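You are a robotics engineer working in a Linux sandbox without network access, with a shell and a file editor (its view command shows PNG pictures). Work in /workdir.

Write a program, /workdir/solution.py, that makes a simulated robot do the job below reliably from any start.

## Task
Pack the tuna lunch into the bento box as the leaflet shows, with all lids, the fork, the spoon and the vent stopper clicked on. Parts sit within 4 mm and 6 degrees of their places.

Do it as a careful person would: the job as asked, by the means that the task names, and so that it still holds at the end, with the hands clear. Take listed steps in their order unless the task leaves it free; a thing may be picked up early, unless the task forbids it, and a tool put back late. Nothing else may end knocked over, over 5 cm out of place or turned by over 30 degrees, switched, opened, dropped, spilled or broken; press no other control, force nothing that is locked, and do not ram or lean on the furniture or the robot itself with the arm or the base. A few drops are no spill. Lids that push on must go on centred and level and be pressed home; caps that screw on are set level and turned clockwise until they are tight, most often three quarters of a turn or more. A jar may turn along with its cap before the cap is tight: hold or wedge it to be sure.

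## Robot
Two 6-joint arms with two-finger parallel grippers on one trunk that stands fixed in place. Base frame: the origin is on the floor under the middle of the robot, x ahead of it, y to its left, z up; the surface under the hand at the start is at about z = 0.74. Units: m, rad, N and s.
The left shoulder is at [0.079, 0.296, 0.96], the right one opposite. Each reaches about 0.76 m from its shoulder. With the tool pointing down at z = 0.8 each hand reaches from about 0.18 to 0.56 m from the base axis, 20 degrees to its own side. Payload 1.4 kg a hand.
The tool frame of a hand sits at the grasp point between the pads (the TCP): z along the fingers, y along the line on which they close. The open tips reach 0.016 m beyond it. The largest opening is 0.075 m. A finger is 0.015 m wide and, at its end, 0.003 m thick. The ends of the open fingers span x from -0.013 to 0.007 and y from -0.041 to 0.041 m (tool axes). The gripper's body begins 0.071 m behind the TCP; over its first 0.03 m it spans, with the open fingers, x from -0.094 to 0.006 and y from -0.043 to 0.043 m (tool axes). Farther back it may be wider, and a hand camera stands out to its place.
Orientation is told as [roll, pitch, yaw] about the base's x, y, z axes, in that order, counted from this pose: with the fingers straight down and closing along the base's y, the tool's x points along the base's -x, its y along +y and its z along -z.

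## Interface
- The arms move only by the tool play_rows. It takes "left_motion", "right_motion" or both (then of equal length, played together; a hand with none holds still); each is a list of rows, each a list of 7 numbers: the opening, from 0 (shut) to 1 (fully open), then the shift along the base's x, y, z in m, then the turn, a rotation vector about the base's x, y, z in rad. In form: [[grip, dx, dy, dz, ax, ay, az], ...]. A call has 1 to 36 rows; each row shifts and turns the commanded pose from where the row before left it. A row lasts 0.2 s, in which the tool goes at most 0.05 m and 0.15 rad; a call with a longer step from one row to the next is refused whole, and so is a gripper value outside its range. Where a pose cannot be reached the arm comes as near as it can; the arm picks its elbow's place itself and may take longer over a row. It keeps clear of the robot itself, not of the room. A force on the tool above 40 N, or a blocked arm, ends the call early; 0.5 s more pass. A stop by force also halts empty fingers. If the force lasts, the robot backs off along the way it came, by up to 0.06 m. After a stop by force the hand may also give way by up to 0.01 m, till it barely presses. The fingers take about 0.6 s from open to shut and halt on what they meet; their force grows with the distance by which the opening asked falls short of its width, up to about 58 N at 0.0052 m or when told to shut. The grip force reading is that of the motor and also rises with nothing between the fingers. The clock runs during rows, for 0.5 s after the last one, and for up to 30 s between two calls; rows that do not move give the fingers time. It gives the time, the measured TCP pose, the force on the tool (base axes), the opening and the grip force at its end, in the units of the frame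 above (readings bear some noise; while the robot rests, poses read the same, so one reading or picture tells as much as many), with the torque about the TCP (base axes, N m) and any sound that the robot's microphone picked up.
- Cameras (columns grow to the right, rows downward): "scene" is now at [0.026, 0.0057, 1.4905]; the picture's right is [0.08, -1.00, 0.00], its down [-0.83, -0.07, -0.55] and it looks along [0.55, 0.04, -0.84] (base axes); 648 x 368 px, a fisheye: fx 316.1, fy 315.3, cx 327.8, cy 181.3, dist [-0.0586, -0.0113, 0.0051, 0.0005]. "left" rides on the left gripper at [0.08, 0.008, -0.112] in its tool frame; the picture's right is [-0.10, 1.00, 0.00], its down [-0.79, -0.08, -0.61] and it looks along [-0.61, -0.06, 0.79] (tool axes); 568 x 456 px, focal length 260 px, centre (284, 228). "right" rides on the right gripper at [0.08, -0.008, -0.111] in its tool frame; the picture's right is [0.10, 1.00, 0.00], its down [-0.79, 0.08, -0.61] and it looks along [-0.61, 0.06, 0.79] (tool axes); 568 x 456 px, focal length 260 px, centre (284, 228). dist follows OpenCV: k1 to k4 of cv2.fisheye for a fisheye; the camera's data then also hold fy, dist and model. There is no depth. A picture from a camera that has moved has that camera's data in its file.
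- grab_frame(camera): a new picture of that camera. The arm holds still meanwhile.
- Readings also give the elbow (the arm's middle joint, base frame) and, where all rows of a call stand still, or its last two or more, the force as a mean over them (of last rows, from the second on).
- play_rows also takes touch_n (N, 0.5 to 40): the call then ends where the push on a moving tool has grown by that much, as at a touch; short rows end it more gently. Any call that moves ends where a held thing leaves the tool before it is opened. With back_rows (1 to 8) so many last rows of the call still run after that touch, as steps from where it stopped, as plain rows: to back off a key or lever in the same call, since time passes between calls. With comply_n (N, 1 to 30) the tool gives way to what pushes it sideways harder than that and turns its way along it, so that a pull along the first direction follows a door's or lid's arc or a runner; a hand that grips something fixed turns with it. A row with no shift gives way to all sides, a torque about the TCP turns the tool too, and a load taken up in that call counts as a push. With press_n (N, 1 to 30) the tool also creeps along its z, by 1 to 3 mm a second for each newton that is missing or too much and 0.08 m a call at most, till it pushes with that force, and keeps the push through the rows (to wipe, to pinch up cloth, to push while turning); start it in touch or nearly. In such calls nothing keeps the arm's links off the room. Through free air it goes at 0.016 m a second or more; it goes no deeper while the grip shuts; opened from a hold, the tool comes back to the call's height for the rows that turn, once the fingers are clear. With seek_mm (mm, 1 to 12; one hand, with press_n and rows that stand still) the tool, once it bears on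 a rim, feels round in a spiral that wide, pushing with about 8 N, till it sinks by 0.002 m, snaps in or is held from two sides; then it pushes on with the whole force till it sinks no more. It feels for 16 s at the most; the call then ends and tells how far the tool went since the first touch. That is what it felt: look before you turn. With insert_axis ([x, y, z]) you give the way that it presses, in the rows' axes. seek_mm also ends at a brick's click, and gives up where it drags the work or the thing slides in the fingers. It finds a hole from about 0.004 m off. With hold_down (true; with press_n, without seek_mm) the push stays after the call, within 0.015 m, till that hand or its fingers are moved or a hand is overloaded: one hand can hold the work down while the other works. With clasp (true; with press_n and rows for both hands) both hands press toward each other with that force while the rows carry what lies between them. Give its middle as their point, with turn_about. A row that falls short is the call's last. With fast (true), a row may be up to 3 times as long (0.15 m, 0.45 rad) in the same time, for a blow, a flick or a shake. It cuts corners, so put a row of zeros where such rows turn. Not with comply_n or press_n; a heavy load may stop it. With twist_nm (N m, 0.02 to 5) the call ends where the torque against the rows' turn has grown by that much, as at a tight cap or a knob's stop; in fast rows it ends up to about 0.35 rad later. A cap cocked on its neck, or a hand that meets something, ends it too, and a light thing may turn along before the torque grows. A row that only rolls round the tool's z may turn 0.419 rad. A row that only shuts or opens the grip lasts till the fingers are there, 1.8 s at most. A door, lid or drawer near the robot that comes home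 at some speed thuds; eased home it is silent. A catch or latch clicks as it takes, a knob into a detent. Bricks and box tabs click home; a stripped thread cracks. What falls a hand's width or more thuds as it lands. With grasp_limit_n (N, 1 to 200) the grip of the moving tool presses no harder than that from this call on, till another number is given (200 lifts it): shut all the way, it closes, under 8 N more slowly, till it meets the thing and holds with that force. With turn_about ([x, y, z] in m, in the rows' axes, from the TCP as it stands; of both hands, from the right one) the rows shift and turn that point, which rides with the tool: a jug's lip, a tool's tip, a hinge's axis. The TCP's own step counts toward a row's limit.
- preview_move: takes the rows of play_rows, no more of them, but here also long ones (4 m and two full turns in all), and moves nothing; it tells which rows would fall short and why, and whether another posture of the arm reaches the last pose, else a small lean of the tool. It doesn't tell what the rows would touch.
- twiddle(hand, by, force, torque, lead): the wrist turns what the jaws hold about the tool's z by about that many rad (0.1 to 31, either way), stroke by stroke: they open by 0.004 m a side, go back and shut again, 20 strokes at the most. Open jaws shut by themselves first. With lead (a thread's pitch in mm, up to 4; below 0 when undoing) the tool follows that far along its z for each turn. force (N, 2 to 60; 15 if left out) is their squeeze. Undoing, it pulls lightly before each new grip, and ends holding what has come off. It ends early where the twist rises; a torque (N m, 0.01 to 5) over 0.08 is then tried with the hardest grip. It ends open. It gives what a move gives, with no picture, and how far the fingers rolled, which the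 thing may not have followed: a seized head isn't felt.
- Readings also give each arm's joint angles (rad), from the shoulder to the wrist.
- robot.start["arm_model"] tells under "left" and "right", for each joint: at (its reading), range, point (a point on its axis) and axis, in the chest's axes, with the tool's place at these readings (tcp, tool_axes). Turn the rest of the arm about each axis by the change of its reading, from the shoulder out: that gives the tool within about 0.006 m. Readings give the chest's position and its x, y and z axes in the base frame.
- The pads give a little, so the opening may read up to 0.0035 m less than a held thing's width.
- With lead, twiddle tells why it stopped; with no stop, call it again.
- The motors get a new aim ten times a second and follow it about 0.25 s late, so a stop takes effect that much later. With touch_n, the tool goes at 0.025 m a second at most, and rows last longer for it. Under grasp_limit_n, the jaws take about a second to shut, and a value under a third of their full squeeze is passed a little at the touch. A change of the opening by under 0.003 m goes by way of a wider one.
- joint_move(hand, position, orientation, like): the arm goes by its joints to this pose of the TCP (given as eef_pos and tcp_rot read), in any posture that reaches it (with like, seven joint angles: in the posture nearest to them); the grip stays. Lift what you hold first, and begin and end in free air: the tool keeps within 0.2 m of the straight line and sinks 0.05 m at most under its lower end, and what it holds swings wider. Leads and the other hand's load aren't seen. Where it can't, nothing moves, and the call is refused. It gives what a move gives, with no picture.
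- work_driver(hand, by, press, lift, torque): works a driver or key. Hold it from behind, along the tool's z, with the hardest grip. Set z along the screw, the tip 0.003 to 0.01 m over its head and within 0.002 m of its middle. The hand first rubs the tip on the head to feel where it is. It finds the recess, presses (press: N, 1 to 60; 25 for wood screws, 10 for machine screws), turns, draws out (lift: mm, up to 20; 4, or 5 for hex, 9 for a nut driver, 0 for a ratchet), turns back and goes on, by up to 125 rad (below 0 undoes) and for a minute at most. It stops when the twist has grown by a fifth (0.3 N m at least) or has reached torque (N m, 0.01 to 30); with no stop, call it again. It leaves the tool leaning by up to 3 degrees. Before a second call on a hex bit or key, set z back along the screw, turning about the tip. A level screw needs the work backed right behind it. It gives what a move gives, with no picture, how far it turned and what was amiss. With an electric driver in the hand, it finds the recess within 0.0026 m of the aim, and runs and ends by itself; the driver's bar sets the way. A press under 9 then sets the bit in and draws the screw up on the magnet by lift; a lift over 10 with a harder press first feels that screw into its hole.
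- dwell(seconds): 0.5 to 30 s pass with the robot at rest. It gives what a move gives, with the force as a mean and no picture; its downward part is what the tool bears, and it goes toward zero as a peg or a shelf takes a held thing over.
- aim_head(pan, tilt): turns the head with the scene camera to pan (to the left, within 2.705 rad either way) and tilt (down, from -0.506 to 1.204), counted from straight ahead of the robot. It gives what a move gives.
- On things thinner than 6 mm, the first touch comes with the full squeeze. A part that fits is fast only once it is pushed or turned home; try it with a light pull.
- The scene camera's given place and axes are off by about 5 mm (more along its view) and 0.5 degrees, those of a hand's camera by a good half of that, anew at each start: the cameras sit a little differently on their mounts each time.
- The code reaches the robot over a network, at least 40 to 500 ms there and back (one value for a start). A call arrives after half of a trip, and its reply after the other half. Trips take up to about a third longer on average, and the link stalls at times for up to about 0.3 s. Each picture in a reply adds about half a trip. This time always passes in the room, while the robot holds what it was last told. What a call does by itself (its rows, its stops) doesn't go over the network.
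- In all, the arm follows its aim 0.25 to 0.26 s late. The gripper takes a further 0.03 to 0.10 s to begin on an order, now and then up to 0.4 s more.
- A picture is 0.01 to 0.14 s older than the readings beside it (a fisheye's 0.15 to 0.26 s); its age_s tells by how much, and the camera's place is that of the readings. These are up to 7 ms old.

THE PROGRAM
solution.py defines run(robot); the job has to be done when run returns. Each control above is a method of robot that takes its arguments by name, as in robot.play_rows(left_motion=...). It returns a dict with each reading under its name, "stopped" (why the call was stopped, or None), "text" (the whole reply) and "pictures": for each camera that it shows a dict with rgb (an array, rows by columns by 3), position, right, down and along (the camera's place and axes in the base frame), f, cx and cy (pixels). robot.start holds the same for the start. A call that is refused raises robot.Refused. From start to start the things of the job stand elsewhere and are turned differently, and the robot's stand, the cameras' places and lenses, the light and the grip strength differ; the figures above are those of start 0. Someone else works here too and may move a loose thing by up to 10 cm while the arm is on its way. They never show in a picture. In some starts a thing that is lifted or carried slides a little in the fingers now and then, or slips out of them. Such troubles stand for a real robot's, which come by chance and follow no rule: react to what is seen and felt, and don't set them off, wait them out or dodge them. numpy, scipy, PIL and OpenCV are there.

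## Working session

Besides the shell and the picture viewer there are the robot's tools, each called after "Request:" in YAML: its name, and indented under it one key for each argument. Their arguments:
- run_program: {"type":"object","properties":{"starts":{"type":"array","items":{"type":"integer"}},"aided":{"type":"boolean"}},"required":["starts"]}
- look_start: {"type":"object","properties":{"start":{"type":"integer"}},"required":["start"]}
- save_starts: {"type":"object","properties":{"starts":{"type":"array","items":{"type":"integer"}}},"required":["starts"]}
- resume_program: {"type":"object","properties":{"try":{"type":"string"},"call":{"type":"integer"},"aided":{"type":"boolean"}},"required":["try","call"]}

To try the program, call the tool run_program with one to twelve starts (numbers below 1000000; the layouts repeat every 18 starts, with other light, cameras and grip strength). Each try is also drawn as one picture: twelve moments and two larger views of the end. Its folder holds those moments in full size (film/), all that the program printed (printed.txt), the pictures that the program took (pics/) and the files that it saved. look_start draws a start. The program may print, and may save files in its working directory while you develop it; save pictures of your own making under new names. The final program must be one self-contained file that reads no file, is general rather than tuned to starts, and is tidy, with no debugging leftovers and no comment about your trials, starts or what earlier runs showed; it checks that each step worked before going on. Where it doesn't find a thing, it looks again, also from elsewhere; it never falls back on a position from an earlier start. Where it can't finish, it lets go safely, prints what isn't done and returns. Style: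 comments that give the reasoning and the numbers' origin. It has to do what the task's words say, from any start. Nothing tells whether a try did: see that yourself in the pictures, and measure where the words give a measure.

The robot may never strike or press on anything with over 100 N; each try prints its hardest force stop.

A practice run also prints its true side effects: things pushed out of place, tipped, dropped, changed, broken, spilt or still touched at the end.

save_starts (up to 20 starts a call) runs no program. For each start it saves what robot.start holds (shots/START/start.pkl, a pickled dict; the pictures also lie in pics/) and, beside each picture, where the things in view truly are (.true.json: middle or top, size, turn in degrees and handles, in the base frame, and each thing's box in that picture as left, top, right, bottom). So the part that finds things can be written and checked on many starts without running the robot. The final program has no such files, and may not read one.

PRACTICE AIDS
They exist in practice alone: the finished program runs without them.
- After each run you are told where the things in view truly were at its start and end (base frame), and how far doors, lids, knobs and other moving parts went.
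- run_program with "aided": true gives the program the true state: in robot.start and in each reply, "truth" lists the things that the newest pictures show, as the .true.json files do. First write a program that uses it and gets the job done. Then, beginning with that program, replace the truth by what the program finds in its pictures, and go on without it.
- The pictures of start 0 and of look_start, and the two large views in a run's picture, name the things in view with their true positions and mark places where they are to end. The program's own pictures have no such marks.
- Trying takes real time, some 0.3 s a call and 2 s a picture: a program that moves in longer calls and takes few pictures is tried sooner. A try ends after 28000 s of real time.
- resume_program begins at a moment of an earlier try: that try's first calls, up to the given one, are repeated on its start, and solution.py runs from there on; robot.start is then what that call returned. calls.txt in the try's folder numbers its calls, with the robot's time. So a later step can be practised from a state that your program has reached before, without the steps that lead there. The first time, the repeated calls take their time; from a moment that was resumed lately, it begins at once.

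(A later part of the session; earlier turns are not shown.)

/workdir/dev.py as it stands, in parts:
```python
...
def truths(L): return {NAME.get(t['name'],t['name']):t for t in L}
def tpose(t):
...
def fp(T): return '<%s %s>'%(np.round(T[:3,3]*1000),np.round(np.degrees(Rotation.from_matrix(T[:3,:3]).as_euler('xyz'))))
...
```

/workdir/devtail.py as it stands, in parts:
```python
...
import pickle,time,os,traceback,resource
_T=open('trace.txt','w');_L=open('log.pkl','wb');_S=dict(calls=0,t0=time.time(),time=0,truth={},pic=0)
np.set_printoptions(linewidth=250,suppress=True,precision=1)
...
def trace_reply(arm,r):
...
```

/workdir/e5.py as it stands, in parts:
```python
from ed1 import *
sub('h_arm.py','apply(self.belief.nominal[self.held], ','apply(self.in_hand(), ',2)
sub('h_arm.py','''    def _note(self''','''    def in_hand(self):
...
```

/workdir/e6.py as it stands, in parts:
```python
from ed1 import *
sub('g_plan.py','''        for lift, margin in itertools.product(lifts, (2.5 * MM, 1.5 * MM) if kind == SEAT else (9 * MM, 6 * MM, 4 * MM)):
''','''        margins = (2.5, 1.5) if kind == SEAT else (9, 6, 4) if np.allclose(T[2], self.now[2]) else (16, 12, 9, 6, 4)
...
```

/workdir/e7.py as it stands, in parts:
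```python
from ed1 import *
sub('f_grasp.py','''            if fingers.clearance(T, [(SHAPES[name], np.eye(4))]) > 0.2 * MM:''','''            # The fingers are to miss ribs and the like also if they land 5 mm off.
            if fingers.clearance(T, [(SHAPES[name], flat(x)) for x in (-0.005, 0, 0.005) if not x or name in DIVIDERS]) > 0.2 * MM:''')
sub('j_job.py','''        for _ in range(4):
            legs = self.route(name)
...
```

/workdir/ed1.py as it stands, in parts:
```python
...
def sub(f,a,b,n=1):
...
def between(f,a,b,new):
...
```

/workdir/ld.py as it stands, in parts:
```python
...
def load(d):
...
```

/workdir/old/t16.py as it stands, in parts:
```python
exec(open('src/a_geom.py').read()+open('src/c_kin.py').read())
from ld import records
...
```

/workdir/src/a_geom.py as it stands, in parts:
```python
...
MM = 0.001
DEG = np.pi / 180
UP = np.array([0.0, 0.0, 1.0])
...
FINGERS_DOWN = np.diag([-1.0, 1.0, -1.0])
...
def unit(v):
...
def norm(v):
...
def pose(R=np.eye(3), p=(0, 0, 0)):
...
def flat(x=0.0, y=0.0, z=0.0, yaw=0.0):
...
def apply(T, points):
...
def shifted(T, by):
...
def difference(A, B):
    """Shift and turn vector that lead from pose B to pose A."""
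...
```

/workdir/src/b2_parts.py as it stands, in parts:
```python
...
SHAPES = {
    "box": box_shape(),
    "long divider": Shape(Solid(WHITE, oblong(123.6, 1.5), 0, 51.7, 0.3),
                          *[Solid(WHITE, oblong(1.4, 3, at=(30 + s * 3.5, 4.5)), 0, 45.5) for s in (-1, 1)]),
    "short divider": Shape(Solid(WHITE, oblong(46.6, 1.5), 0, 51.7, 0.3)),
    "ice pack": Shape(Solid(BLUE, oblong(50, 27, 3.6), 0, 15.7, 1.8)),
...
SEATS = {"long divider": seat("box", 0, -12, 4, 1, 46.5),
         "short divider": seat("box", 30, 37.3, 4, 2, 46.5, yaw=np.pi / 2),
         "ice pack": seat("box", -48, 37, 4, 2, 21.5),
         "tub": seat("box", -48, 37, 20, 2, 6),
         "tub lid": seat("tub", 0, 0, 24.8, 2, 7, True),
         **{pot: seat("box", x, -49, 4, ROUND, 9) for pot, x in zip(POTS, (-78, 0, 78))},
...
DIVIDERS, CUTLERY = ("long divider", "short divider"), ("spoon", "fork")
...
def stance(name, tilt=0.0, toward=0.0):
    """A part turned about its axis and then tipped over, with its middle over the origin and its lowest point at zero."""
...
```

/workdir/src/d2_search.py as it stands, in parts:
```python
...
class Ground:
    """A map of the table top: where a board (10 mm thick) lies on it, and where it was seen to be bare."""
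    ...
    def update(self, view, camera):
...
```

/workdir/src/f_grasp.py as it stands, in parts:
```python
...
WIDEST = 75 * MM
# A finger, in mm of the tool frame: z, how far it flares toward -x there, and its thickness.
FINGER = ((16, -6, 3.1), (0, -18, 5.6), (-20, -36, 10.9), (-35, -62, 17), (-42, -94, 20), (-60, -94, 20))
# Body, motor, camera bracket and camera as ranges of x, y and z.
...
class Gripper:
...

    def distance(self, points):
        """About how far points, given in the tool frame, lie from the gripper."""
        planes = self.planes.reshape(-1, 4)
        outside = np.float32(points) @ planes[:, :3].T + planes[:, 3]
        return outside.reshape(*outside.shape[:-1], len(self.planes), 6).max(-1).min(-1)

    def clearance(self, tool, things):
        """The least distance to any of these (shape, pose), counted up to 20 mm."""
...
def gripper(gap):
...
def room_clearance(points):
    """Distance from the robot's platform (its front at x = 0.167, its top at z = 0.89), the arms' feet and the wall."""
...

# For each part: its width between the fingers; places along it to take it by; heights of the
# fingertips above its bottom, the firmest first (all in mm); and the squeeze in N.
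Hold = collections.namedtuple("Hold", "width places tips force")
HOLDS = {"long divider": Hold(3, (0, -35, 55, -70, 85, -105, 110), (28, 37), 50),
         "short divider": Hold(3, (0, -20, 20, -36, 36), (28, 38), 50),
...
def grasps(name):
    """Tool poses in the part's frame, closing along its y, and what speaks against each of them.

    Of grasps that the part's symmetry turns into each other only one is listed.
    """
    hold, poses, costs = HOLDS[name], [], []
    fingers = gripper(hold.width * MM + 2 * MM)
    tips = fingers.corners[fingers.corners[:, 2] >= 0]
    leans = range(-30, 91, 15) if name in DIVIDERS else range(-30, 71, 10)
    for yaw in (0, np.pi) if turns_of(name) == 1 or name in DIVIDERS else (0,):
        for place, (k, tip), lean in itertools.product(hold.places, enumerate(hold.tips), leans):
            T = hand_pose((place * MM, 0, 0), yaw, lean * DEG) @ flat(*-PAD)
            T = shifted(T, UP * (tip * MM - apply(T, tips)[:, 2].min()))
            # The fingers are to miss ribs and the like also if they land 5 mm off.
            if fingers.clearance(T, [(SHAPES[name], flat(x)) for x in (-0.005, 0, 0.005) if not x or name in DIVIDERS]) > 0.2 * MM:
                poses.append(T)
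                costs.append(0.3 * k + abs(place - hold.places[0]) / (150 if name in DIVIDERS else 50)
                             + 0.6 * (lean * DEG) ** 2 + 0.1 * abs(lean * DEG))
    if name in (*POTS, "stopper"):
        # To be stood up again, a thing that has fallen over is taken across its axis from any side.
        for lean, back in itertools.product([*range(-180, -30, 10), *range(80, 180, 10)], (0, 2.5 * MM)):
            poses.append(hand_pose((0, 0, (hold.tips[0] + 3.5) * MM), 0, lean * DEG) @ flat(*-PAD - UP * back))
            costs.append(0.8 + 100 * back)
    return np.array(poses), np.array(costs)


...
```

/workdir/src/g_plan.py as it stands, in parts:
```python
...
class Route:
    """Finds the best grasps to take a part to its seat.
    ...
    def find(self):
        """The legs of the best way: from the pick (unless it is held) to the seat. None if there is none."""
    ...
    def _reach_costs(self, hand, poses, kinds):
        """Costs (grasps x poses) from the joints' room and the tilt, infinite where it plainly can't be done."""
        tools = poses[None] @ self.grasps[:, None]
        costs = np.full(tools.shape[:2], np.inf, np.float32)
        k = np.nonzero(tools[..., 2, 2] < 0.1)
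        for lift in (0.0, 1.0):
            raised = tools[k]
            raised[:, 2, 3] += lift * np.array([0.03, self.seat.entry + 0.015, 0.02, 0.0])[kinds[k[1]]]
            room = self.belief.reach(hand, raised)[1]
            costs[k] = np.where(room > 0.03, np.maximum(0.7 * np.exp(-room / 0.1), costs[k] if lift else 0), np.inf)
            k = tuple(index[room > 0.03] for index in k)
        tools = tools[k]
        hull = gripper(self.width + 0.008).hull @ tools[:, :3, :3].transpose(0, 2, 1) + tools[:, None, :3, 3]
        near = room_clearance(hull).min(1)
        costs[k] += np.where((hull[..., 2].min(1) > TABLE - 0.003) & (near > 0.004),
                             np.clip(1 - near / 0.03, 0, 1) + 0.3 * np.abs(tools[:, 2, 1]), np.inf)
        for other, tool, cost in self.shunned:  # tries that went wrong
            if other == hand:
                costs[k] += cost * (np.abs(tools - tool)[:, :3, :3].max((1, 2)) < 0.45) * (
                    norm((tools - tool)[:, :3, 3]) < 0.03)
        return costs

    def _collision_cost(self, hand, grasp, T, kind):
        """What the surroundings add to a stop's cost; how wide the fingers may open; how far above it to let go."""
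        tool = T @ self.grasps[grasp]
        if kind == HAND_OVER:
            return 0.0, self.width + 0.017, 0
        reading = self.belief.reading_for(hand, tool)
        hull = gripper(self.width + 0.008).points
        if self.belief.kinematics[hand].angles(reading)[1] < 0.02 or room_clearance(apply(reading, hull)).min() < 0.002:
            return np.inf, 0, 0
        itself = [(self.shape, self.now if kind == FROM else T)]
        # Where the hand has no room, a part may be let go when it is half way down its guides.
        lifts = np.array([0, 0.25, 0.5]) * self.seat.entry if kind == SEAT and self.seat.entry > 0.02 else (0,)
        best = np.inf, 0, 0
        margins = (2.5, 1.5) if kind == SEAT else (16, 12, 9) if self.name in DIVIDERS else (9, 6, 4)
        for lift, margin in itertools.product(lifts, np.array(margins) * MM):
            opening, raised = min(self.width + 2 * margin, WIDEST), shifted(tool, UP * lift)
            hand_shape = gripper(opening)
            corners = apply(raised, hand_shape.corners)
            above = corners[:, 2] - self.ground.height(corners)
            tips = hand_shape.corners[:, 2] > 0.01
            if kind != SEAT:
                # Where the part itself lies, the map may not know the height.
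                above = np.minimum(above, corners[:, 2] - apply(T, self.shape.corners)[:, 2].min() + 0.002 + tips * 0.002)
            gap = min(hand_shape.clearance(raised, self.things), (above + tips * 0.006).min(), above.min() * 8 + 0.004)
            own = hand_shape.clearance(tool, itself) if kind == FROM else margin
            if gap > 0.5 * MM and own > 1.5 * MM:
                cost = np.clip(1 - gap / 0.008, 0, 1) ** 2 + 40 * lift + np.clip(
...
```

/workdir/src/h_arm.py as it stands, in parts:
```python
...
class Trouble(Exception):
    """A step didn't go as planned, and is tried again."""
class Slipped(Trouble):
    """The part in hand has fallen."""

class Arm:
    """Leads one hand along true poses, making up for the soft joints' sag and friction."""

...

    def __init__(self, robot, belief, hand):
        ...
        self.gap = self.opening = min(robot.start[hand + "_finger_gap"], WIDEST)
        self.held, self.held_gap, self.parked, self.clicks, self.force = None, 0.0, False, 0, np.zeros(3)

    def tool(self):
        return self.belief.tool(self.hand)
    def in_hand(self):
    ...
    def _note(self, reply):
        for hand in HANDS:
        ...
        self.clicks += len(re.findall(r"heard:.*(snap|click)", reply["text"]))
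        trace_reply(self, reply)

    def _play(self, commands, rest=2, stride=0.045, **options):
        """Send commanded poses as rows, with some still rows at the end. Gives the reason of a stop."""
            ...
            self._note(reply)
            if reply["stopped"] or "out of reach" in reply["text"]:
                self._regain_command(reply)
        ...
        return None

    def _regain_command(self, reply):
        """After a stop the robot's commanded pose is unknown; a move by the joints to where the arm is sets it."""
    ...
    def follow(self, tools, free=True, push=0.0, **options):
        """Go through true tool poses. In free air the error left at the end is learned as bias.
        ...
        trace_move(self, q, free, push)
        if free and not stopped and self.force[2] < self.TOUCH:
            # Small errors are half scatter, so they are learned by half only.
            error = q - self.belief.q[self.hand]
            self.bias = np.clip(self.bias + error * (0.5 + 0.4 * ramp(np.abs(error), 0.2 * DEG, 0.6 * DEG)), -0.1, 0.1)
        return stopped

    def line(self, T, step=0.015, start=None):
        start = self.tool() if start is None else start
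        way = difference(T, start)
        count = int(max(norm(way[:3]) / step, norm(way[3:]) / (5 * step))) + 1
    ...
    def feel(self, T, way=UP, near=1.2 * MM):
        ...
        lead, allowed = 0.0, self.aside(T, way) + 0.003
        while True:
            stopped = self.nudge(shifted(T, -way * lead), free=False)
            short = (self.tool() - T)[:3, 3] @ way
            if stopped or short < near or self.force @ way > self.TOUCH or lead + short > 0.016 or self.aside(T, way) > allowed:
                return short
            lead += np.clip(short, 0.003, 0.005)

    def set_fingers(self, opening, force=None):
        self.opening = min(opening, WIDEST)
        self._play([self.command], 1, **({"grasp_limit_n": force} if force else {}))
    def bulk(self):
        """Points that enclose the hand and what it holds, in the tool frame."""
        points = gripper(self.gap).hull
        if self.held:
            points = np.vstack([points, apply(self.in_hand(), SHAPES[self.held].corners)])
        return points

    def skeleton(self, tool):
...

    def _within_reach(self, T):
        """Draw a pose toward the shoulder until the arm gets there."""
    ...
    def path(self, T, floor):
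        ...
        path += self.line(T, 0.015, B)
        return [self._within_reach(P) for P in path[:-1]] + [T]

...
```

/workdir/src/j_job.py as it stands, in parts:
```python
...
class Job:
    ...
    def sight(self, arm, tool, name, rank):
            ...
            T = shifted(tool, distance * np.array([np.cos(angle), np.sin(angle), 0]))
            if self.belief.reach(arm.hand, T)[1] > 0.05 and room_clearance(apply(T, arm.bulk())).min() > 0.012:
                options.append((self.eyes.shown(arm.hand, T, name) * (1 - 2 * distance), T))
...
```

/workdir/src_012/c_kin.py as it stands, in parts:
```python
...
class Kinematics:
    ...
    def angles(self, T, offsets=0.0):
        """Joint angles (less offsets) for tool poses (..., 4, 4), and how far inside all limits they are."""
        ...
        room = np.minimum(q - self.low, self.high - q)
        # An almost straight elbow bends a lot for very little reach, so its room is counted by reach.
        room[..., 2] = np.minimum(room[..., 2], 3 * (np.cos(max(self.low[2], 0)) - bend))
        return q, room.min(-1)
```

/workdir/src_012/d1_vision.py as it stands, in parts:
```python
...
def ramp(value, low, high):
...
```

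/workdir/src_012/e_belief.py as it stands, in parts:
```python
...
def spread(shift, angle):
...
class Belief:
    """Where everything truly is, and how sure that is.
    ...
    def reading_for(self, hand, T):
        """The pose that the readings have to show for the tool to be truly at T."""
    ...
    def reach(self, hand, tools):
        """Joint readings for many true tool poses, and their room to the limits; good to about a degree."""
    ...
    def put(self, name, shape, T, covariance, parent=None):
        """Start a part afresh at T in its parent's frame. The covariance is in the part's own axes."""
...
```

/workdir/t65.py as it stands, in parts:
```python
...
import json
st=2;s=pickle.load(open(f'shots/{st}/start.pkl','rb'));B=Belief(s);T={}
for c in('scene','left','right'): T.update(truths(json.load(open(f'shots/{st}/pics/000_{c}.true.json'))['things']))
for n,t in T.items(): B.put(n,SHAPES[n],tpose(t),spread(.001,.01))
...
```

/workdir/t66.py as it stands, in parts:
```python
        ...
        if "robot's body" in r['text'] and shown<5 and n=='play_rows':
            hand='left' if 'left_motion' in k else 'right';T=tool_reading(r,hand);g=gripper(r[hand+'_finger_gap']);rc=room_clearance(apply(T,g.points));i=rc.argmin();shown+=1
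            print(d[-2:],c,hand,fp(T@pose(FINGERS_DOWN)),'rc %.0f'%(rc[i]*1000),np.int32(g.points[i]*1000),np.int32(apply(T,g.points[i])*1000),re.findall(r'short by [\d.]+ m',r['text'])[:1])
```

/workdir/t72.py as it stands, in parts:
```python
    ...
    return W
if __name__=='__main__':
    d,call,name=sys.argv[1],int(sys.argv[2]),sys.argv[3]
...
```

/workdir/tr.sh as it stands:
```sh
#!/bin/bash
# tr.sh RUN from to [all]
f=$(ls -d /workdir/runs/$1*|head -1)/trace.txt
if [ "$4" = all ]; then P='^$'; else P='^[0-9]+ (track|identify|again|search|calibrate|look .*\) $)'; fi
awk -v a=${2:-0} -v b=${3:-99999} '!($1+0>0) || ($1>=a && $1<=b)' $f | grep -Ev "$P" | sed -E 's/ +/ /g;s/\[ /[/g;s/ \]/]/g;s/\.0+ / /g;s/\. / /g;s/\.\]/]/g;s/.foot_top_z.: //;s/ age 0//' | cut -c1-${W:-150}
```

```bash
cd /workdir; cat src/d2_search.py; sed -n 1,96p src/a_geom.py | grep -A3 "^def " | grep -E '^def |"""'
```

```text
# ---------------------------------------------------------------- seeing: searching a picture for a silhouette

def on_plane(view, camera, pixels, height):
    """Where the rays through these pixels meet a level plane."""
    rays = view.rays(pixels) @ camera[:3, :3].T
    return camera[:3, 3] + rays * ((height - camera[2, 3]) / np.minimum(rays[:, 2], -1e-3))[:, None]


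def stencils(view, shape, T, scale):
    """For each colour of a shape its silhouette and a ring around that, with the window's corner."""
    corner = np.floor(view.project(apply(T, shape.corners)).min(0) * scale) - 4
    size = np.ceil(view.project(apply(T, shape.corners)).max(0) * scale) + 5 - corner

    def painted(*bodies):
        canvas = np.zeros(np.int32(size[::-1]), np.uint8)
        for points in bodies:
            hull = cv2.convexHull(np.float32(view.project(apply(T, points)) * scale - corner))
            cv2.fillConvexPoly(canvas, np.int32(hull * 16), 255, cv2.LINE_AA, 4)
        return np.float32(canvas) / 255

    result = {}
    for colour in {s.colour for s in shape.solids} - {DARK}:
        solids = [s for s in shape.solids if s.colour == colour]
        inside = painted(*[s.corners for s in solids if s.radius > 0.2 * solids[0].radius]) ** 2
        ring = cv2.dilate(inside, cv2.getStructuringElement(cv2.MORPH_ELLIPSE, (7, 7))) - np.sqrt(inside)
        if solids[0].filling is not None and T[:3, 2] @ T[:3, 3] < 0:
            inside *= 1 - 0.9 * painted(solids[0].filling) ** 4
        result[colour] = inside / inside.sum(), np.maximum(ring, 0) / np.maximum(ring, 0).sum()
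    return result, corner


def alike(name, A, B, angle):
    """Whether two poses of a part are turned the same way, as far as its symmetry lets that be told."""
    turns, R = turns_of(name), A[:3, :3].T @ B[:3, :3]
    return tilt_of(R) < angle and (turns == ROUND or abs(wrap(yaw_of(R) * turns)) < angle * turns)


def flips(name, T):
    """The poses that differ for the job but give about the same silhouette."""
    return [T] + [flipped(name, T, axis) for axis in range(0 if name == "short divider" else 3 if turns_of(name) == 1 else 1)]


class Search:
    """Looks for things by their colour and silhouette in one picture."""

    PAD = 200

    def __init__(self, view, camera, fine=False):
        self.view, self.camera, self.maps = view, camera, {}
        self.scale = 1.0 if view.fisheye or fine else 0.5

    def _map(self, colour):
        if colour not in self.maps:
            match = self.view.likeness(colour)[:self.view.height]
            if self.scale != 1:
                match = cv2.GaussianBlur(match, (0, 0), 0.8)[::2, ::2]
            self.maps[colour] = np.pad(match, self.PAD)
        return self.maps[colour]

    def erase(self, shape, T):
        """Take a thing that is accounted for out of the picture, so that nothing else is matched to it."""
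        for colour in {s.colour for s in shape.solids} | {WHITE, RUST}:  # blurred borders look white or rusty
            for solid in shape.solids:
                points = apply(inv(self.camera) @ T, solid.corners)
                if (points[:, 2] > 0.03).all() and (solid.colour == colour or shape is not SHAPES["box"]):
                    hull = cv2.convexHull(np.int32(np.round(self.view.project(points) * self.scale + self.PAD)))
                    cv2.fillConvexPoly(self._map(colour), hull, 0)
                    cv2.polylines(self._map(colour), [hull], True, 0, 3)

    def match(self, shape, T, reach):
        """Slide a silhouette by up to `reach` pixels; gives the best score and the pose that goes with it."""
        seen = inv(self.camera) @ T
        pixels = self.view.project(apply(seen, shape.corners)) * self.scale
        limit = np.array([self.view.width, self.view.height]) * self.scale
        if (pixels < reach + 6 - self.PAD).any() or (pixels > limit + self.PAD - reach - 6).any():
            return 0.0, T
        masks, corner = stencils(self.view, shape, seen, self.scale)
        u, v = np.int32(corner) + self.PAD - reach
        total = 0
        for colour, (inside, ring) in masks.items():
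            window = np.s_[v:v + len(ring) + 2 * reach, u:u + ring.shape[1] + 2 * reach]
            total += cv2.matchTemplate(self._map(colour)[window], inside - ring, cv2.TM_CCORR) / len(masks)
        _, score, _, at = cv2.minMaxLoc(total)
        middle = apply(T, shape.middle)
        pixel = self.view.project(apply(seen, shape.middle)) + (np.array(at) - reach) / self.scale
        return score, shifted(T, on_plane(self.view, self.camera, [pixel], middle[2])[0] - middle)

    def polish(self, shape, T, axes, steps):
        """Turn a silhouette about these axes by ever smaller steps (degrees) while that makes it fit better."""
        best = self.match(shape, T, 4)
        for step, axis in itertools.product(steps, axes):
            about, T = apply(best[1], shape.middle), best[1]
            best = max([best] + [self.match(shape, twist(np.r_[0, 0, 0, axis * a * DEG], about) @ T, 4) for a in (-step, step)],
                       key=lambda t: t[0])
        return best

    def find(self, name, avoid=(), height=TABLE + 0.005, near=None, ways=(np.eye(4),)):
        """The best (score, pose) for a part that lies in one of these ways, within the arms' reach."""
        shape, step = SHAPES[name], 40
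        grid = np.stack(np.meshgrid(np.arange(step / 2, self.view.width * self.scale, step),
                                    np.arange(step / 2, self.view.height * self.scale, step)), -1).reshape(-1, 2)
        colour = min(s.colour for s in shape.solids)  # the most telling of its colours
        present = cv2.dilate(cv2.blur(self._map(colour), (3, 3)), np.ones((step + 6, step + 6), np.uint8))
        grid = grid[present[np.int32(grid[:, 1]) + self.PAD, np.int32(grid[:, 0]) + self.PAD] > 0.3]
        found, turns = [], 1 if name in CUTLERY else max(turns_of(name), 2)
        for place in on_plane(self.view, self.camera, grid / self.scale, height) if len(grid) else []:
            if within_reach(place, 0.07) and (near is None or norm(place[:2] - near[:2]) < 0.2):
                found += [self.match(shape, flat(*place, yaw * np.pi / 12) @ way, step // 2 + 1)
                          for way in ways for yaw in range(24 // turns)]
        found = [T for score, T in sorted(found, key=lambda t: -t[0]) if score > 0.1 and self._plausible(name, T, avoid)]
        return max((self.polish(shape, T, [UP], (6, 2)) for T in found[:4]), key=lambda t: t[0], default=(0.0, None))

    def tumbled(self, name, place, levels):
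        """The five poses that best explain the silhouette of a part that lies any way up near a place."""
        shape, turns, found = SHAPES[name], max(turns_of(name), 2), []
        pixel = self.view.project(apply(inv(self.camera), place))
        ways = [stance(name, tilt * DEG, k * np.pi / 6) for tilt in (30, 60, 90) for k in range(max(12 // turns, 1))]
        for level, way in itertools.product(levels, [stance(name), *ways]):
            x, y, _ = on_plane(self.view, self.camera, [pixel], level + apply(way, shape.middle)[2])[0]
            found += [self.match(shape, flat(x, y, level, yaw * np.pi / 12) @ way, 24)
                      for yaw in range(24 // turns if way[2, 2] == 1 else 24)]
        best = []
        for _, T in sorted(found, key=lambda t: -t[0]):
            if len(best) < 5 and not any(alike(name, B, other, 0.6) for other in best for B in flips(name, T)):
                best.append(T)
        return [self.polish(shape, T, np.eye(3), (10, 5, 2))[1] for T in best]

    def _plausible(self, name, T, avoid):
        """Within reach, not rejected before, and not a drawing: the leaflet has neither wood nor box near it."""
        pixel = self.view.project(apply(inv(self.camera), T[:3, 3])) * self.scale
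        (u, v), half = np.int32(pixel) + self.PAD, int(8 + 500 * SHAPES[name].radius)
        wood = self._map(WOOD)[max(v - half, 0):v + half, max(u - half, 0):u + half].mean()
        return (within_reach(T[:3, 3]) and (wood > 0.15 or T[0, 3] < 0.55)
                and all(norm(T[:2, 3] - place[:2]) > 0.025 for place in avoid))


def within_reach(point, margin=0.0):
    x, y = point[0], point[1]
    return min(x - 0.15, y - WALL - 0.05, 0.74 - np.hypot(x - 0.079, abs(y) - 0.296)) > -margin


class Ground:
    """A map of the table top: where a board (10 mm thick) lies on it, and where it was seen to be bare."""

    CELL, CORNER, SIZE = 0.003, np.array([0.1, -0.8]), (250, 560)

    def __init__(self):
        self.board, self.bare = np.zeros(self.SIZE, bool), np.zeros(self.SIZE, bool)
        cells = np.moveaxis(np.indices(self.SIZE), 0, -1)
        self.points = np.dstack([cells * self.CELL + self.CORNER, np.full(self.SIZE, TABLE + 0.007)])

    def update(self, view, camera):
        seen = apply(inv(camera), self.points)
        pixels = view.project(seen)
        wood = cv2.erode(view.likeness(WOOD), np.ones((3, 3), np.uint8))
        shown = view.holds(pixels) & (seen[..., 2] > 0.03) & (sample(wood, pixels) > 0.7)
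        shown &= norm(seen) < (2.0 if view.fisheye else 0.28)
        self.board[shown] = sample(view.likeness(BAMBOO), pixels)[shown] > 0.5
        # The rack's stands are of the board's own wood; they show only by their sharp shading.
        light = np.log(cv2.GaussianBlur(view.hsv[..., 2], (0, 0), 0.8) + 0.02)
        rough = cv2.morphologyEx(light, cv2.MORPH_GRADIENT, np.ones((3, 3), np.uint8))
        self.bare[shown] = sample(rough, pixels)[shown] < 0.2

    def at(self, layer, points):
        cells = np.clip(np.round((points[..., :2] - self.CORNER) / self.CELL).astype(int), 0, np.array(self.SIZE) - 1)
        return layer[cells[..., 0], cells[..., 1]]

    def height(self, points):
        return TABLE + 0.01 * self.at(self.board, points)

    def free_spots(self, things):
        """For each cell, the radius of the bare and level patch around it."""
        bare = np.uint8(self.bare)
        for shape, T in things:
            cells = (apply(T, shape.corners)[:, 1::-1] - self.CORNER[::-1]) / self.CELL
            cv2.fillConvexPoly(bare, cv2.convexHull(np.int32(np.round(cells))), 0)
        board = cv2.medianBlur(np.uint8(self.board), 7)
        bare[cv2.morphologyEx(board, cv2.MORPH_GRADIENT, np.ones((3, 3), np.uint8)) > 0] = 0
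        return cv2.distanceTransform(bare, cv2.DIST_L2, 5) * self.CELL
def unit(v):
def norm(v):
def turn(vector):
def turn_vector(R):
def pose(R=np.eye(3), p=(0, 0, 0)):
def flat(x=0.0, y=0.0, z=0.0, yaw=0.0):
def inv(T):
def apply(T, points):
def shifted(T, by):
def twist(x, about=np.zeros(3)):
    """The motion that turns by x[3:] about a point and shifts by x[:3]."""
def difference(A, B):
    """Shift and turn vector that lead from pose B to pose A."""
def moved(T, x):
def yaw_of(T):
def tilt_of(T):
def wrap(angle):
def hand_pose(p, yaw=0.0, lean=0.0):
    """Fingers down, then pointing ahead by `lean` about their closing line, then turned by `yaw`."""
def tool_reading(reply, hand):
```

```bash
cd /workdir; for f in runs/0*/trace.txt; do grep -A3 -H "slipped out" $f | grep -E "TROUBLE|truth|fell" | cut -c6-150 | sed 's/trace.txt//'; done; echo; grep -c "gap " runs/0*/trace.txt | awk -F: '{s+=$2} END{print s" grasps"}'; grep -H "has slid" runs/0*/trace.txt | cut -c6-70 | sed 's/trace.txt//' | awk '{print $1,$3,$4,$5}' | tr '\n' ';'
```

```text
009_start3/:57 TROUBLE short divider it slipped out of the fingers
009_start4/:429 TROUBLE stopper it slipped out of the fingers
009_start4/-430 truth stopper [-349.7 -254.4    8. ] yaw -11.0 {'tilt': 0, 'foot_top_z': [0.74, 0.757]} age 427 box (0.331 0.085 0.771) 
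012_start27/:540 TROUBLE crackers it slipped out of the fingers
012_start27/-540 fell from <[553.1 -43.8 850.6] [-0.7  4.8 70.2]>
012_start27/:587 TROUBLE lid it slipped out of the fingers
012_start27/-587 fell from <[445.5 405.2 826.6] [ -0.2   0.4 -27.1]>
013_start37/:315 TROUBLE tub it slipped out of the fingers
013_start37/-315 fell from <[ 493.4 -268.9  835. ] [  0.5  -0.4 175.7]>
013_start37/-317 truth tub [539.3   7.1  16. ] yaw -92.0 {'tilt': 0, 'foot_top_z': [0.74, 0.772]} age 0 box (0.522 0.181 0.771) -98.000

280 grasps
012_start18/:378 onion pot it;012_start19/:261 long divider it;012_start19/:312 long divider it;012_start19/:346 long divider it;012_start31/:307 long divider it;012_start31/:447 long divider it;013_start29/:120 ice pack it;013_start30/:169 tub lid it;013_start35/:390 onion pot lid;013_start37/:619 onion pot it;013_start37/:745 crackers it has;013_start37/:763 crackers it has;
```

```bash
cd /workdir; cp -r src src_013; cat > e1.py <<'E'
from ed1 import *
# ---- arm
sub('h_arm.py','''class Arm:
''','''class OutOfTime(Exception):
    """The job has taken three times as long as it should, so more tries would hardly help."""


class Arm:
''')
sub('h_arm.py','''        trace_reply(self, reply)
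''','''        trace_reply(self, reply)
        self.clock = reply["time_s"]
''')
sub('h_arm.py','''        self.held, self.held_gap, self.parked, self.clicks, self.force = None, 0.0, False, 0, np.zeros(3)
''','''        self.held, self.held_gap, self.parked, self.clicks, self.force = None, 0.0, False, 0, np.zeros(3)
        self.clock = 0.0
''')
between('h_arm.py','''            if reply["stopped"] or "out of reach" in reply["text"]:''','''    def _regain_command''','''            stopped = reply["stopped"] or ("a pose was out of reach" if "out of reach" in reply["text"] else None)
            if stopped:
                self._regain_command(reply)
            if self.held and ("left the tool" in (stopped or "") or self.gap < self.held_gap - min(0.004, 0.6 * self.held_gap)):
                raise Slipped("it slipped out of the fingers")
            if stopped:
                return stopped
        return None

''')
sub('h_arm.py','''        if free and not stopped and self.force[2] < self.TOUCH:
            # Small errors are half scatter, so they are learned by half only.
            error = q - self.belief.q[self.hand]
''','''        error = q - self.belief.q[self.hand]
        if free and not stopped and self.force[2] < self.TOUCH and np.abs(error).max() < 6 * DEG:
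            # Small errors are half scatter, so they are learned by half only.
''')
sub('h_arm.py','''        while True:
            stopped = self.nudge''','''        for _ in range(8):
            stopped = self.nudge''')
sub('h_arm.py','''                return short
            lead += np.clip(short, 0.003, 0.005)
''','''                break
            lead += np.clip(short, 0.003, 0.005)
        return short
''')
sub('h_arm.py','''        points = gripper(self.gap).hull
        if self.held:
            points = np.vstack([points, apply(self.in_hand(), SHAPES[self.held].corners)])
        return points
''','''        points = gripper(max(self.gap, self.opening)).corners
        if self.held:
            points = np.vstack([points, apply(self.in_hand(), SHAPES[self.held].corners)])
        return points

    def room(self, T):
        return body_room(self.belief, self.hand, T, np.vstack([self.bulk(), gripper(max(self.gap, self.opening)).points]))
''')
between('h_arm.py','''    def _within_reach''','''        start = self.tool()
        A, B''','''    def _eased(self, T, least):
        """Draw a pose toward the shoulder until the joints have this much room, and then away from the robot's body."""
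        inward = unit(np.r_[self.kinematics.foot[:2] - T[:2, 3], 0])
        trials = np.array([shifted(T, inward * k * 0.004) for k in range(25)])
        T = trials[np.argmax(self.belief.reach(self.hand, trials)[1] > least)]
        return shifted(T, [np.clip(BODY_MARGIN - self.room(T), 0, 0.015), 0, 0])

    def path(self, T, floor):
        """Rise till all that moves is above `floor`, swing round the shoulder, and come down to T."""
        arm, points = self.kinematics, self.bulk()

        def raised(P):
            P = shifted(P, UP * max(0, floor - apply(P, points)[:, 2].min()))
            for _ in range(14):
                if self.room(P) > BODY_MARGIN + 0.004:
                    break
                P = shifted(P, [0.005, 0, 0.005])
            return P

''')
between('h_arm.py','''        return [self._within_reach(P)''',None,'''        least = min(0.07, *self.belief.reach(self.hand, np.array([start, T]))[1] - 0.005)
        return [self._eased(P, max(least, 0.01)) for P in path[:-1]] + [T]

    def travel(self, T, floor, opening=None):
        """Go to a pose over everything. If the arm is stopped, it takes a higher way."""
        self.opening = self.opening if opening is None else min(opening, WIDEST)
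        for higher in (0.0, 0.02, 0.05):
            stopped = self.follow(self.path(T, floor + higher), rest=3)
            if norm(difference(self.tool(), T) * [1, 1, 1, 0.2, 0.2, 0.2]) < (0.012 if stopped else 0.035):
                return
        raise Trouble("the arm didn't get there: " + (stopped or "it stays short"))
''')
sub('c_kin.py','''        # An almost straight elbow bends a lot for very little reach, so its room is counted by reach.
        room[..., 2] = np.minimum(room[..., 2], 3 * (np.cos(max(self.low[2], 0)) - bend))''','''        # An almost straight elbow bends a lot for very little reach, so its room is counted by reach.
        room[..., 2] = np.minimum(room[..., 2], 1.2 * (np.cos(max(self.low[2], 0)) - bend))''')
# ---- gripper
sub('f_grasp.py','((16, -6, 3.1), (0, -18, 5.6), (-20, -36, 10.9),','((16, -6, 3.1), (0, -22, 5.6), (-20, -39, 10.9),')
sub('f_grasp.py','''# For each part: its width''','''BODY_MARGIN = 8 * MM  # the robot refuses poses within 5 mm of its body


def body_room(belief, hand, tool, points):
    """How far points that ride on the tool are from the robot's body: truly, and by the readings, as the robot judges it."""
    return min(room_clearance(apply(T, points)).min() for T in (tool, belief.reading_for(hand, tool)))


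# For each part: its width''')
sub('f_grasp.py','(0, -35, 55, -70, 85, -105, 110)','(0, -35, 60, -70, 85, -105, 110)')
sub('f_grasp.py','''also if they land 5 mm off.
            if fingers.clearance(T, [(SHAPES[name], flat(x)) for x in (-0.005, 0, 0.005) if not x or name in DIVIDERS])''','''also if they land 10 mm off.
            if fingers.clearance(T, [(SHAPES[name], flat(x * 5 * MM)) for x in range(-2, 3) if not x or name in DIVIDERS])''')
# ---- planner
sub('g_plan.py','''            room = self.belief.reach(hand, raised)[1]
            costs[k] = np.where(room > 0.03, np.maximum(0.7 * np.exp(-room / 0.1), costs[k] if lift else 0), np.inf)
            k = tuple(index[room > 0.03] for index in k)''','''            q, room = self.belief.reach(hand, raised)
            # With the elbow bent by under 15 degrees, its friction reads as 40 N on the tool and stops the arm.
            strain = 0.7 * np.exp(-room / 0.1) + 1.5 * ramp(q[:, 2], 23 * DEG, 12 * DEG)
            costs[k] = np.where(room > 0.025, np.maximum(strain, costs[k] if lift else 0), np.inf)
            k = tuple(index[room > 0.025] for index in k)''')
sub('g_plan.py','''        hull = gripper(self.width + 0.008).points
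        if self.belief.kinematics[hand].angles(reading)[1] < 0.02 or room_clearance(apply(reading, hull)).min() < 0.002:
''','''        if self.belief.kinematics[hand].angles(reading)[1] < 0.017:
''')
sub('g_plan.py','''            corners = apply(raised, hand_shape.corners)
''','''            if min(room_clearance(apply(P, hand_shape.points)).min() for P in (tool, reading)) < BODY_MARGIN:
                continue
            corners = apply(raised, hand_shape.corners)
''')
sub('g_plan.py','(near > 0.004)','(near > BODY_MARGIN)')
sub('j_job.py','self.belief.reach(arm.hand, T)[1] > 0.05 and room_clearance(apply(T, arm.bulk())).min() > 0.012','self.belief.reach(arm.hand, T)[1] > 0.06 and arm.room(T) > 0.012')
E
python e1.py; export OMP_NUM_THREADS=1 OPENBLAS_NUM_THREADS=1; (python t34.py 0 1 2 3 4 5 6 7 8 > o1.txt &  python t34.py 9 10 11 12 13 14 15 16 17 > o2.txt; wait); cat o1.txt o2.txt
```

```text
0 10s ice 4.1 R30>L-10 | tub 2.5 R-0>L-10 | tubL 2.0 R-0>L-20 | may 2.2 L10 | mayL 1.2 L-10 | cra 1.7 R10>L-0 | lid 1.9 L-0>L-0
1 27s sho 2.0 L30 | ice 2.5 R10>L-0 | tub 1.8 R-0>L20 | tubL 2.1 R-10>L20 | cel 2.0 R40 | cra 1.1 R50 | spo 1.3 L20
2 11s sho 3.5 L30 | ice 6.4 R50>L-0 | tub 2.2 R-0>L30 | may 1.9 R50 | cel 1.2 R40
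3 8s ice 1.4 R30
4 7s lon 1.7 L-30 | for 1.6 L-30
5 21s ice 2.3 R40 | may 2.2 R-30>L20 | celL 2.8 L-20>L-0 | oniL 3.5 L-20>L-0 | lid 2.0 L-0>L-0 | for 1.3 L-10 | sto 5.2 L150>L60
6 14s may 1.7 R10 | oniL 2.5 R-30>L20
7 5s ice 1.3 L-0 | mayL 1.1 R-0
8 20s lon 3.8 L45>r45 | may 1.4 R40 | lid 2.1 L-0>L10 | spo 2.4 L-0>R20 | for 2.4 L-0>L-0
9 28s sho 2.0 L45 | ice 6.1 R40>L-0 | tubL 2.0 R-0>L30 | may 2.2 R50 | cel 1.5 R40
10 22s cel 3.5 R-60>L20 | mayL 2.2 R-10
11 8s ice 2.6 R30>L-0 | tubL 1.2 R50 | cra 1.9 R30>L-0
12 14s sho 1.5 L-30 | oni 2.0 R30>L20 | cra 1.4 L40 | sto 1.1 L50
13 17s mayL NONE
14 25s lon 5.5 L30>r75>l-15 | ice 1.1 R20 | tub 1.2 L-0 | may 2.0 L40 | lid 2.0 L-0>L-0 | spo 2.5 L-0>L-0 | for 2.7 L-20>L-0
15 12s oni 1.4 L20 | mayL NONE | oniL NONE | lid 1.0 L-30 | spo 2.5 L10>L-0
16 30s ice 3.9 L50>L-0 | tubL 1.1 R50 | cel 1.6 L-10 | mayL 2.1 R-30>L-0 | oniL NONE
17 23s ice 3.9 L30 | tubL 1.5 R50 | may 1.0 L40 | mayL 1.0 L50
```

```bash
cd /workdir; export OMP_NUM_THREADS=1 OPENBLAS_NUM_THREADS=1; cat > t75.py <<'E'
from dev import *
import json,dev
ST={0:(.54,.62),1:(.31,.29),4:(.585,.435),5:(.55,.43),12:(.64,.62),13:(.55,.39),16:(.52,.30),17:(.25,.40)}
def world(st,name):
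    s=pickle.load(open(f'shots/{st}/start.pkl','rb'));B=Belief(s);T={}
    for c in('scene','left','right'): T.update(truths(json.load(open(f'shots/{st}/pics/000_{c}.true.json'))['things']))
    for n,t in T.items():
        P=tpose(t)
        if t['tilt']>45: P=flat(*t['centre'][:2],.74,1)@stance(n,np.pi/2)
        B.put(n,SHAPES[n],P,spread(.001,.01))
    G=Ground();G.bare[:]=(G.points[...,0]>max(.19,T['long divider']['centre'][0]-.2))&(G.points[...,0]<.58)&(G.points[...,1]<T['long divider']['centre'][1]-.08)
    for n in list(SEATS)[:list(SEATS).index(name)]: B.put(n,SHAPES[n],SEATS[n].pose,spread(.001,.01),SEATS[n].base)
    return B,G
def explain(B,G,name):
    R=Route(B,G,name);log=collections.Counter();cc=R._collision_cost
    def f(hand,g,T,kind):
        r=cc(hand,g,T,kind);log[hand[0],int(kind),bool(np.isfinite(r[0]))]+=1;return r
    R._collision_cost=f;L=R.find();print(name,fp(B.pose(name)),'seat',fp(B.pose(SEATS[name].base)@SEATS[name].pose),'%.1f'%R.cost,dict(log))
    for l in L or []: print('  ',l.hand,l.kind,fp(l.pose@l.grasp@pose(FINGERS_DOWN)),round(l.opening*1000))
if __name__=='__main__':
    for a in sys.argv[1:]:
        st,name=a.split(':');explain(*world(int(st),name),name)
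E
python t75.py "13:mayonnaise pot lid" "15:mayonnaise pot lid" "15:onion pot lid" "16:onion pot lid" "9:ice pack" "2:ice pack" "2:short divider"; grep -h "route mayonnaise pot lid" runs/012_start3[13]/trace.txt | head -4 | cut -c1-150;grep -h "route onion pot lid" runs/012_start33/trace.txt runs/013_start34/trace.txt | head -4 | cut -c1-150
```

```text
mayonnaise pot lid <[ 196. -417.  750.] [  0.   0. -57.]> seat <[327.  85. 777.] [  0.   0. -90.]> inf {('r', 1, False): 68, ('r', 0, False): 120, ('r', 1, True): 33, ('r', 2, True): 16, ('r', 2, False): 20, ('l', 1, True): 9, ('l', 2, True): 1, ('l', 1, False): 1, ('l', 2, False): 1}
mayonnaise pot lid <[ 196. -392.  749.] [ 0.  0. 14.]> seat <[431. -35. 777.] [ 0.  0. 90.]> inf {}
onion pot lid <[ 198. -271.  750.] [  0.   0. 141.]> seat <[431. 121. 777.] [ 0.  0. 90.]> inf {}
onion pot lid <[218. 110. 740.] [  0.   0. -67.]> seat <[319. 150. 777.] [  0.   0. -92.]> inf {('l', 1, False): 146, ('l', 0, False): 384, ('r', 1, False): 34, ('r', 0, False): 156, ('r', 1, True): 7, ('l', 2, True): 27, ('r', 2, False): 9, ('l', 1, True): 30, ('r', 2, True): 19, ('l', 2, False): 16}
ice pack <[ 610. -173.  750.] [  0.   0. -74.]> seat <[516. 213. 744.] [  0.   0. -95.]> 6.1 {('r', 0, False): 61, ('l', 1, True): 55, ('r', 2, True): 51, ('l', 2, True): 52, ('r', 2, False): 26, ('r', 0, True): 3, ('l', 1, False): 37, ('l', 2, False): 43}
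   right 0 <[ 605. -167.  770.] [  0. -40. -54.]> 72
   right 2 <[354. -24. 760.] [  0. -40.  60.]> 72
   left 2 <[358. -17. 760.] [   0.    0. -120.]> 72
   left 1 <[516. 213. 764.] [  0.   0. -95.]> 59
ice pack <[ 630. -140.  750.] [  0.   0. -90.]> seat <[566. 156. 744.] [  0.   0. -86.]> 6.4 {('r', 2, False): 44, ('r', 0, True): 9, ('l', 1, False): 25, ('l', 2, True): 51, ('r', 0, False): 30, ('l', 1, True): 23, ('l', 2, False): 14, ('r', 2, True): 16}
   right 0 <[ 628. -149.  772.] [ -0. -50.  75.]> 72
   right 2 <[383.  77. 762.] [  0. -50.  60.]> 72
   left 2 <[388.  85. 760.] [   0.    0. -120.]> 72
   left 1 <[566. 156. 764.] [ 0.  0. 94.]> 59
short divider <[672. 488. 750.] [  0.   0. -90.]> seat <[571.  79. 744.] [0. 0. 4.]> 3.5 {('l', 1, True): 28, ('l', 0, True): 30}
   left 0 <[664. 482. 793.] [-28. -27. 104.]> 35
   left 1 <[565.  78. 789.] [  0. -30.   4.]> 8
271 route mayonnaise pot lid inf None
275 route mayonnaise pot lid 3.134 ((right 0 30 [ 197 -392  769] 64 0) (right 2 30 [ 468 -188  770] 64 0) (right 2 0 [ 466 -182  768] 64 0) (right 1 0
283 route mayonnaise pot lid 1.766 ((right 2 30 [ 468 -188  771] 64 0) (right 2 0 [ 466 -182  768] 64 0) (right 1 0 [432 -41 796] 50 0))
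291 route mayonnaise pot lid 0.127 ((right 0 0 [ 467 -180  775] 64 0) (right 1 0 [432 -37 796] 50 0))
343 route onion pot lid 3.217 ((right 0 30 [ 202 -274  769] 64 0) (right 2 30 [ 384 -236  770] 64 0) (right 2 20 [ 381 -234  769] 64 0) (right 1 20 [4
350 route onion pot lid 1.879 ((right 2 30 [ 383 -235  770] 64 0) (right 2 20 [ 381 -234  769] 64 0) (right 1 20 [431 114 798] 50 0))
357 route onion pot lid 0.272 ((right 0 20 [ 383 -232  769] 64 0) (right 1 20 [431 114 798] 50 0))
364 route onion pot lid 0.166 ((right 1 20 [432 114 798] 50 0))
```

```bash
cd /workdir; cat > e2.py <<'E'
from ed1 import *
sub('f_grasp.py','''
    def distance(self, points):''','''        # The robot itself reckons with a gripper that is up to 6 mm wider on each side.
        self.swollen = self.points + np.outer(np.sign(self.points[:, 1]) * ramp(np.abs(self.points[:, 1]), 0.021, 0.04), [0, 0.006, 0])

    def distance(self, points):''')
between('f_grasp.py','BODY_MARGIN = 8','def body_room','BODY_MARGIN = 2.5 * MM\n\n\n')
sub('g_plan.py','hand_shape.points)).min() for P','hand_shape.swollen)).min() for P')
sub('h_arm.py','gripper(max(self.gap, self.opening)).points]','gripper(max(self.gap, self.opening)).swollen]')
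sub('h_arm.py','BODY_MARGIN + 0.004:','BODY_MARGIN + 0.006:')
E
python e2.py; export OMP_NUM_THREADS=1 OPENBLAS_NUM_THREADS=1; python t75.py "13:mayonnaise pot lid" "15:mayonnaise pot lid" "15:onion pot lid" "16:onion pot lid" "5:celery pot lid" "5:onion pot lid" "5:mayonnaise pot"; sed -i 's/g.points/g.swollen/g; s/01\[23\]/013/' t66.py; python t66.py | cut -c1-130
```

```text
mayonnaise pot lid <[ 196. -417.  750.] [  0.   0. -57.]> seat <[327.  85. 777.] [  0.   0. -90.]> 1.1 {('r', 1, False): 21, ('r', 0, False): 7, ('r', 0, True): 5, ('r', 1, True): 7}
   right 0 <[ 196. -417.  768.] [  0.   0. -87.]> 64
   right 1 <[327.  85. 795.] [0. 0. 0.]> 50
mayonnaise pot lid <[ 196. -392.  749.] [ 0.  0. 14.]> seat <[431. -35. 777.] [ 0.  0. 90.]> 4.5 {('r', 0, False): 124, ('r', 1, False): 86, ('r', 2, True): 13, ('r', 0, True): 4, ('r', 2, False): 11, ('r', 1, True): 26, ('l', 1, False): 12, ('l', 2, True): 5, ('l', 1, True): 23, ('l', 2, False): 5}
   right 0 <[ 201. -390.  768.] [-0. 30. 24.]> 54
   right 2 <[ 283. -145.  759.] [  0.  30. -60.]> 64
   right 2 <[ 280. -140.  758.] [  0.   0. -45.]> 64
   right 1 <[431. -35. 795.] [ 0.  0. -0.]> 50
onion pot lid <[ 198. -271.  750.] [  0.   0. 141.]> seat <[431. 121. 777.] [ 0.  0. 90.]> 2.8 {('r', 0, True): 8, ('r', 1, False): 10, ('l', 2, True): 6, ('l', 1, True): 23, ('r', 2, True): 4, ('l', 1, False): 20, ('r', 2, False): 8, ('l', 2, False): 12}
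   right 0 <[ 203. -273.  769.] [  0.  30. -24.]> 64
   right 2 <[ 263. -144.  759.] [  0.  30. -45.]> 64
   left 2 <[ 258. -138.  759.] [ -0. -10. -75.]> 64
   left 1 <[429. 121. 795.] [ -0. -10.  -0.]> 50
onion pot lid <[218. 110. 740.] [  0.   0. -67.]> seat <[319. 150. 777.] [  0.   0. -92.]> inf {('l', 1, False): 221, ('l', 0, False): 499, ('r', 1, False): 86, ('r', 0, False): 229, ('r', 1, True): 31, ('l', 1, True): 54, ('r', 2, False): 7, ('l', 2, True): 22, ('r', 2, True): 13, ('l', 2, False): 14}
celery pot lid <[219. 100. 740.] [  0.   0. 165.]> seat <[416. 106. 777.] [0. 0. 3.]> 2.8 {('l', 0, False): 98, ('l', 1, False): 145, ('r', 0, False): 60, ('r', 1, False): 42, ('l', 0, True): 5, ('l', 1, True): 34, ('r', 1, True): 14, ('l', 2, True): 15, ('l', 2, False): 11, ('r', 2, True): 2, ('r', 2, False): 1}
   left 0 <[220.  96. 759.] [ -0.  20. -75.]> 57
   left 2 <[355. -59. 759.] [-0. 20. 45.]> 64
   left 2 <[352. -62. 758.] [ 0.  0. 30.]> 64
   left 1 <[416. 106. 795.] [  0.   0. -87.]> 50
onion pot lid <[218. 209. 740.] [  0.   0. -22.]> seat <[493. 110. 777.] [0. 0. 3.]> 2.2 {('l', 0, False): 64, ('l', 1, False): 74, ('l', 0, True): 8, ('l', 1, True): 8, ('r', 0, False): 8, ('r', 1, False): 8}
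   left 0 <[219. 211. 759.] [ 0. 10. 68.]> 54
   left 1 <[493. 112. 796.] [ 0. 10. 93.]> 50
mayonnaise pot <[ 218. -286.  740.] [   0.    0. -156.]> seat <[338. 102. 744.] [0. 0. 3.]> 2.2 {('r', 0, True): 40, ('r', 1, False): 139, ('r', 0, False): 46, ('r', 1, True): 19, ('l', 0, False): 30, ('l', 1, False): 99, ('l', 0, True): 6, ('l', 1, True): 11, ('l', 2, True): 8, ('r', 2, False): 4, ('r', 2, True): 9, ('l', 2, False): 1}
   right 0 <[ 224. -287.  776.] [ 0. 30. -6.]> 57
   right 2 <[373. -55. 776.] [  0.  30. -60.]> 57
   left 2 <[367. -47. 776.] [  0. -20. -45.]> 57
   left 1 <[337. 106. 780.] [  0. -20. -87.]> 44
23 216 right <[ 216. -291.  826.] [  3. -10.  89.]> rc -3 [  5  54 -42] [ 164 -303  869] ['short by 0.01 m']
23 219 right <[ 214. -291.  808.] [  3. -10.  89.]> rc -5 [  5  54 -42] [ 161 -302  851] ['short by 0.004 m']
23 220 right <[ 214. -291.  808.] [  3. -10.  89.]> rc -5 [  5  54 -42] [ 161 -302  851] ['short by 0.004 m']
23 221 right <[ 214. -291.  808.] [  3. -10.  89.]> rc -5 [  5  54 -42] [ 161 -302  851] ['short by 0.004 m']
23 222 right <[ 214. -291.  808.] [  3. -10.  89.]> rc -5 [  5  54 -42] [ 161 -302  851] ['short by 0.005 m']
28 355 right <[293.  67. 801.] [  2. -52.  58.]> rc 29 [  92   21 -130] [195 -60 809] ['short by 0.025 m']
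34 408 left <[219. 106. 812.] [ -1.   9. -69.]> rc -0 [  5 -57 -42] [166  83 855] ['short by 0.014 m']
34 411 left <[216. 108. 796.] [ -1.   9. -69.]> rc -3 [  5 -57 -42] [164  86 839] ['short by 0.005 m']
34 412 left <[216. 108. 796.] [ -1.   9. -69.]> rc -3 [  5 -57 -42] [164  86 839] ['short by 0.005 m']
34 413 left <[216. 108. 796.] [ -1.   9. -69.]> rc -3 [  5 -57 -42] [164  86 839] ['short by 0.005 m']
34 414 left <[216. 108. 796.] [ -1.   9. -69.]> rc -3 [  5 -57 -42] [164  86 839] ['short by 0.005 m']
```

```bash
cd /workdir; grep -c swollen src/*.py | grep -v ":0"; sed -n '/^class Route/,/def _askew/p' src/g_plan.py | tail -20
```

```text
src/f_grasp.py:1
src/g_plan.py:1
src/h_arm.py:1
        if self.holder:
            self.grasps = np.r_[self.grasps, [inv(self.now) @ belief.pose(self.holder)]]
            self.doubts = np.r_[self.doubts, 0]
        self.spins = [flat(yaw=2 * np.pi * k / self.seat.turns) for k in range(self.seat.turns)]

    def find(self):
        """The legs of the best way: from the pick (unless it is held) to the seat. None if there is none."""
        goal = self.belief.pose(self.seat.base) @ self.seat.pose
        stops = [(FROM, [(self.now @ spin, 0.0) for spin in self.spins]), (SEAT, [(goal @ s, 0.0) for s in self.spins])]
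        cost, legs = self._best(stops)
        if cost > self.STOPOVER + 0.6:
            stops += self._stopovers()
            cost, legs = self._best(stops)
        if legs is None and not self.holder:
            stops[0] = (FROM, self._askew())
            cost, legs = self._best(stops)
        self.cost = cost
        return legs

    def _askew(self):
```

```bash
cd /workdir; export OMP_NUM_THREADS=1 OPENBLAS_NUM_THREADS=1; W=110 ./tr.sh 013_start37 94 104 all | grep -E "track|again|aimed|watched"; grep -B2 -A2 "heard: pop" runs/013*/trace.txt | cut -c1-140; python looks.py 013_start37 $(grep -E "^(97|104) look" runs/013_start37/trace.txt | awk '{print $5}') big
```

```text
94 track box 0.092 2.564 2.988
94 again box 0.109 2.527 False
94 track long divider 0.307 0.522 1.148
94 again long divider 0.305 0.531 False
94 track short divider 0.306 0.402 1.399
94 again short divider 0.308 0.371 False
95 track long divider 0.590 0.437 2.296
95 track short divider 0.390 0.131 0.305
95 track box 0.523 1.235 1.917
95 aimed [-0.9 0.1 75 -0.1 1.2 -0.5]
97 track box 0.375 2.555 5.036
97 again box 0.487 2.577 False
97 track long divider 0.430 0.630 2.474
97 track short divider 0.567 0.377 2.829
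98 track long divider 0.572 0.416 1.975
98 track short divider 0.410 0.131 0.267
98 track box 0.367 1.108 1.980
98 again box 0.540 1.222 False
98 aimed [3.1 1.1 72.5 0.4 1.2 0.7]
104 track box 0.280 2.099 3.521
104 again box 0.507 2.131 False
104 track short divider 0.516 0.380 1.989
104 watched [-5.7 -7.7 53.7 -0.2 1.2 0]
runs/013_start39/trace.txt-525 gap fork 0.011 <[-20.6  -0.6  16. ] [-180.     0.1  180. ]>
runs/013_start39/trace.txt-525 route fork 0.251 ((left 1 0 [383  82 826] 17 0))
runs/013_start39/trace.txt:526 reply left heard: pop
runs/013_start39/trace.txt-526 watcher None
runs/013_start39/trace.txt-527 track fork 0.788 0.209 0.781
```

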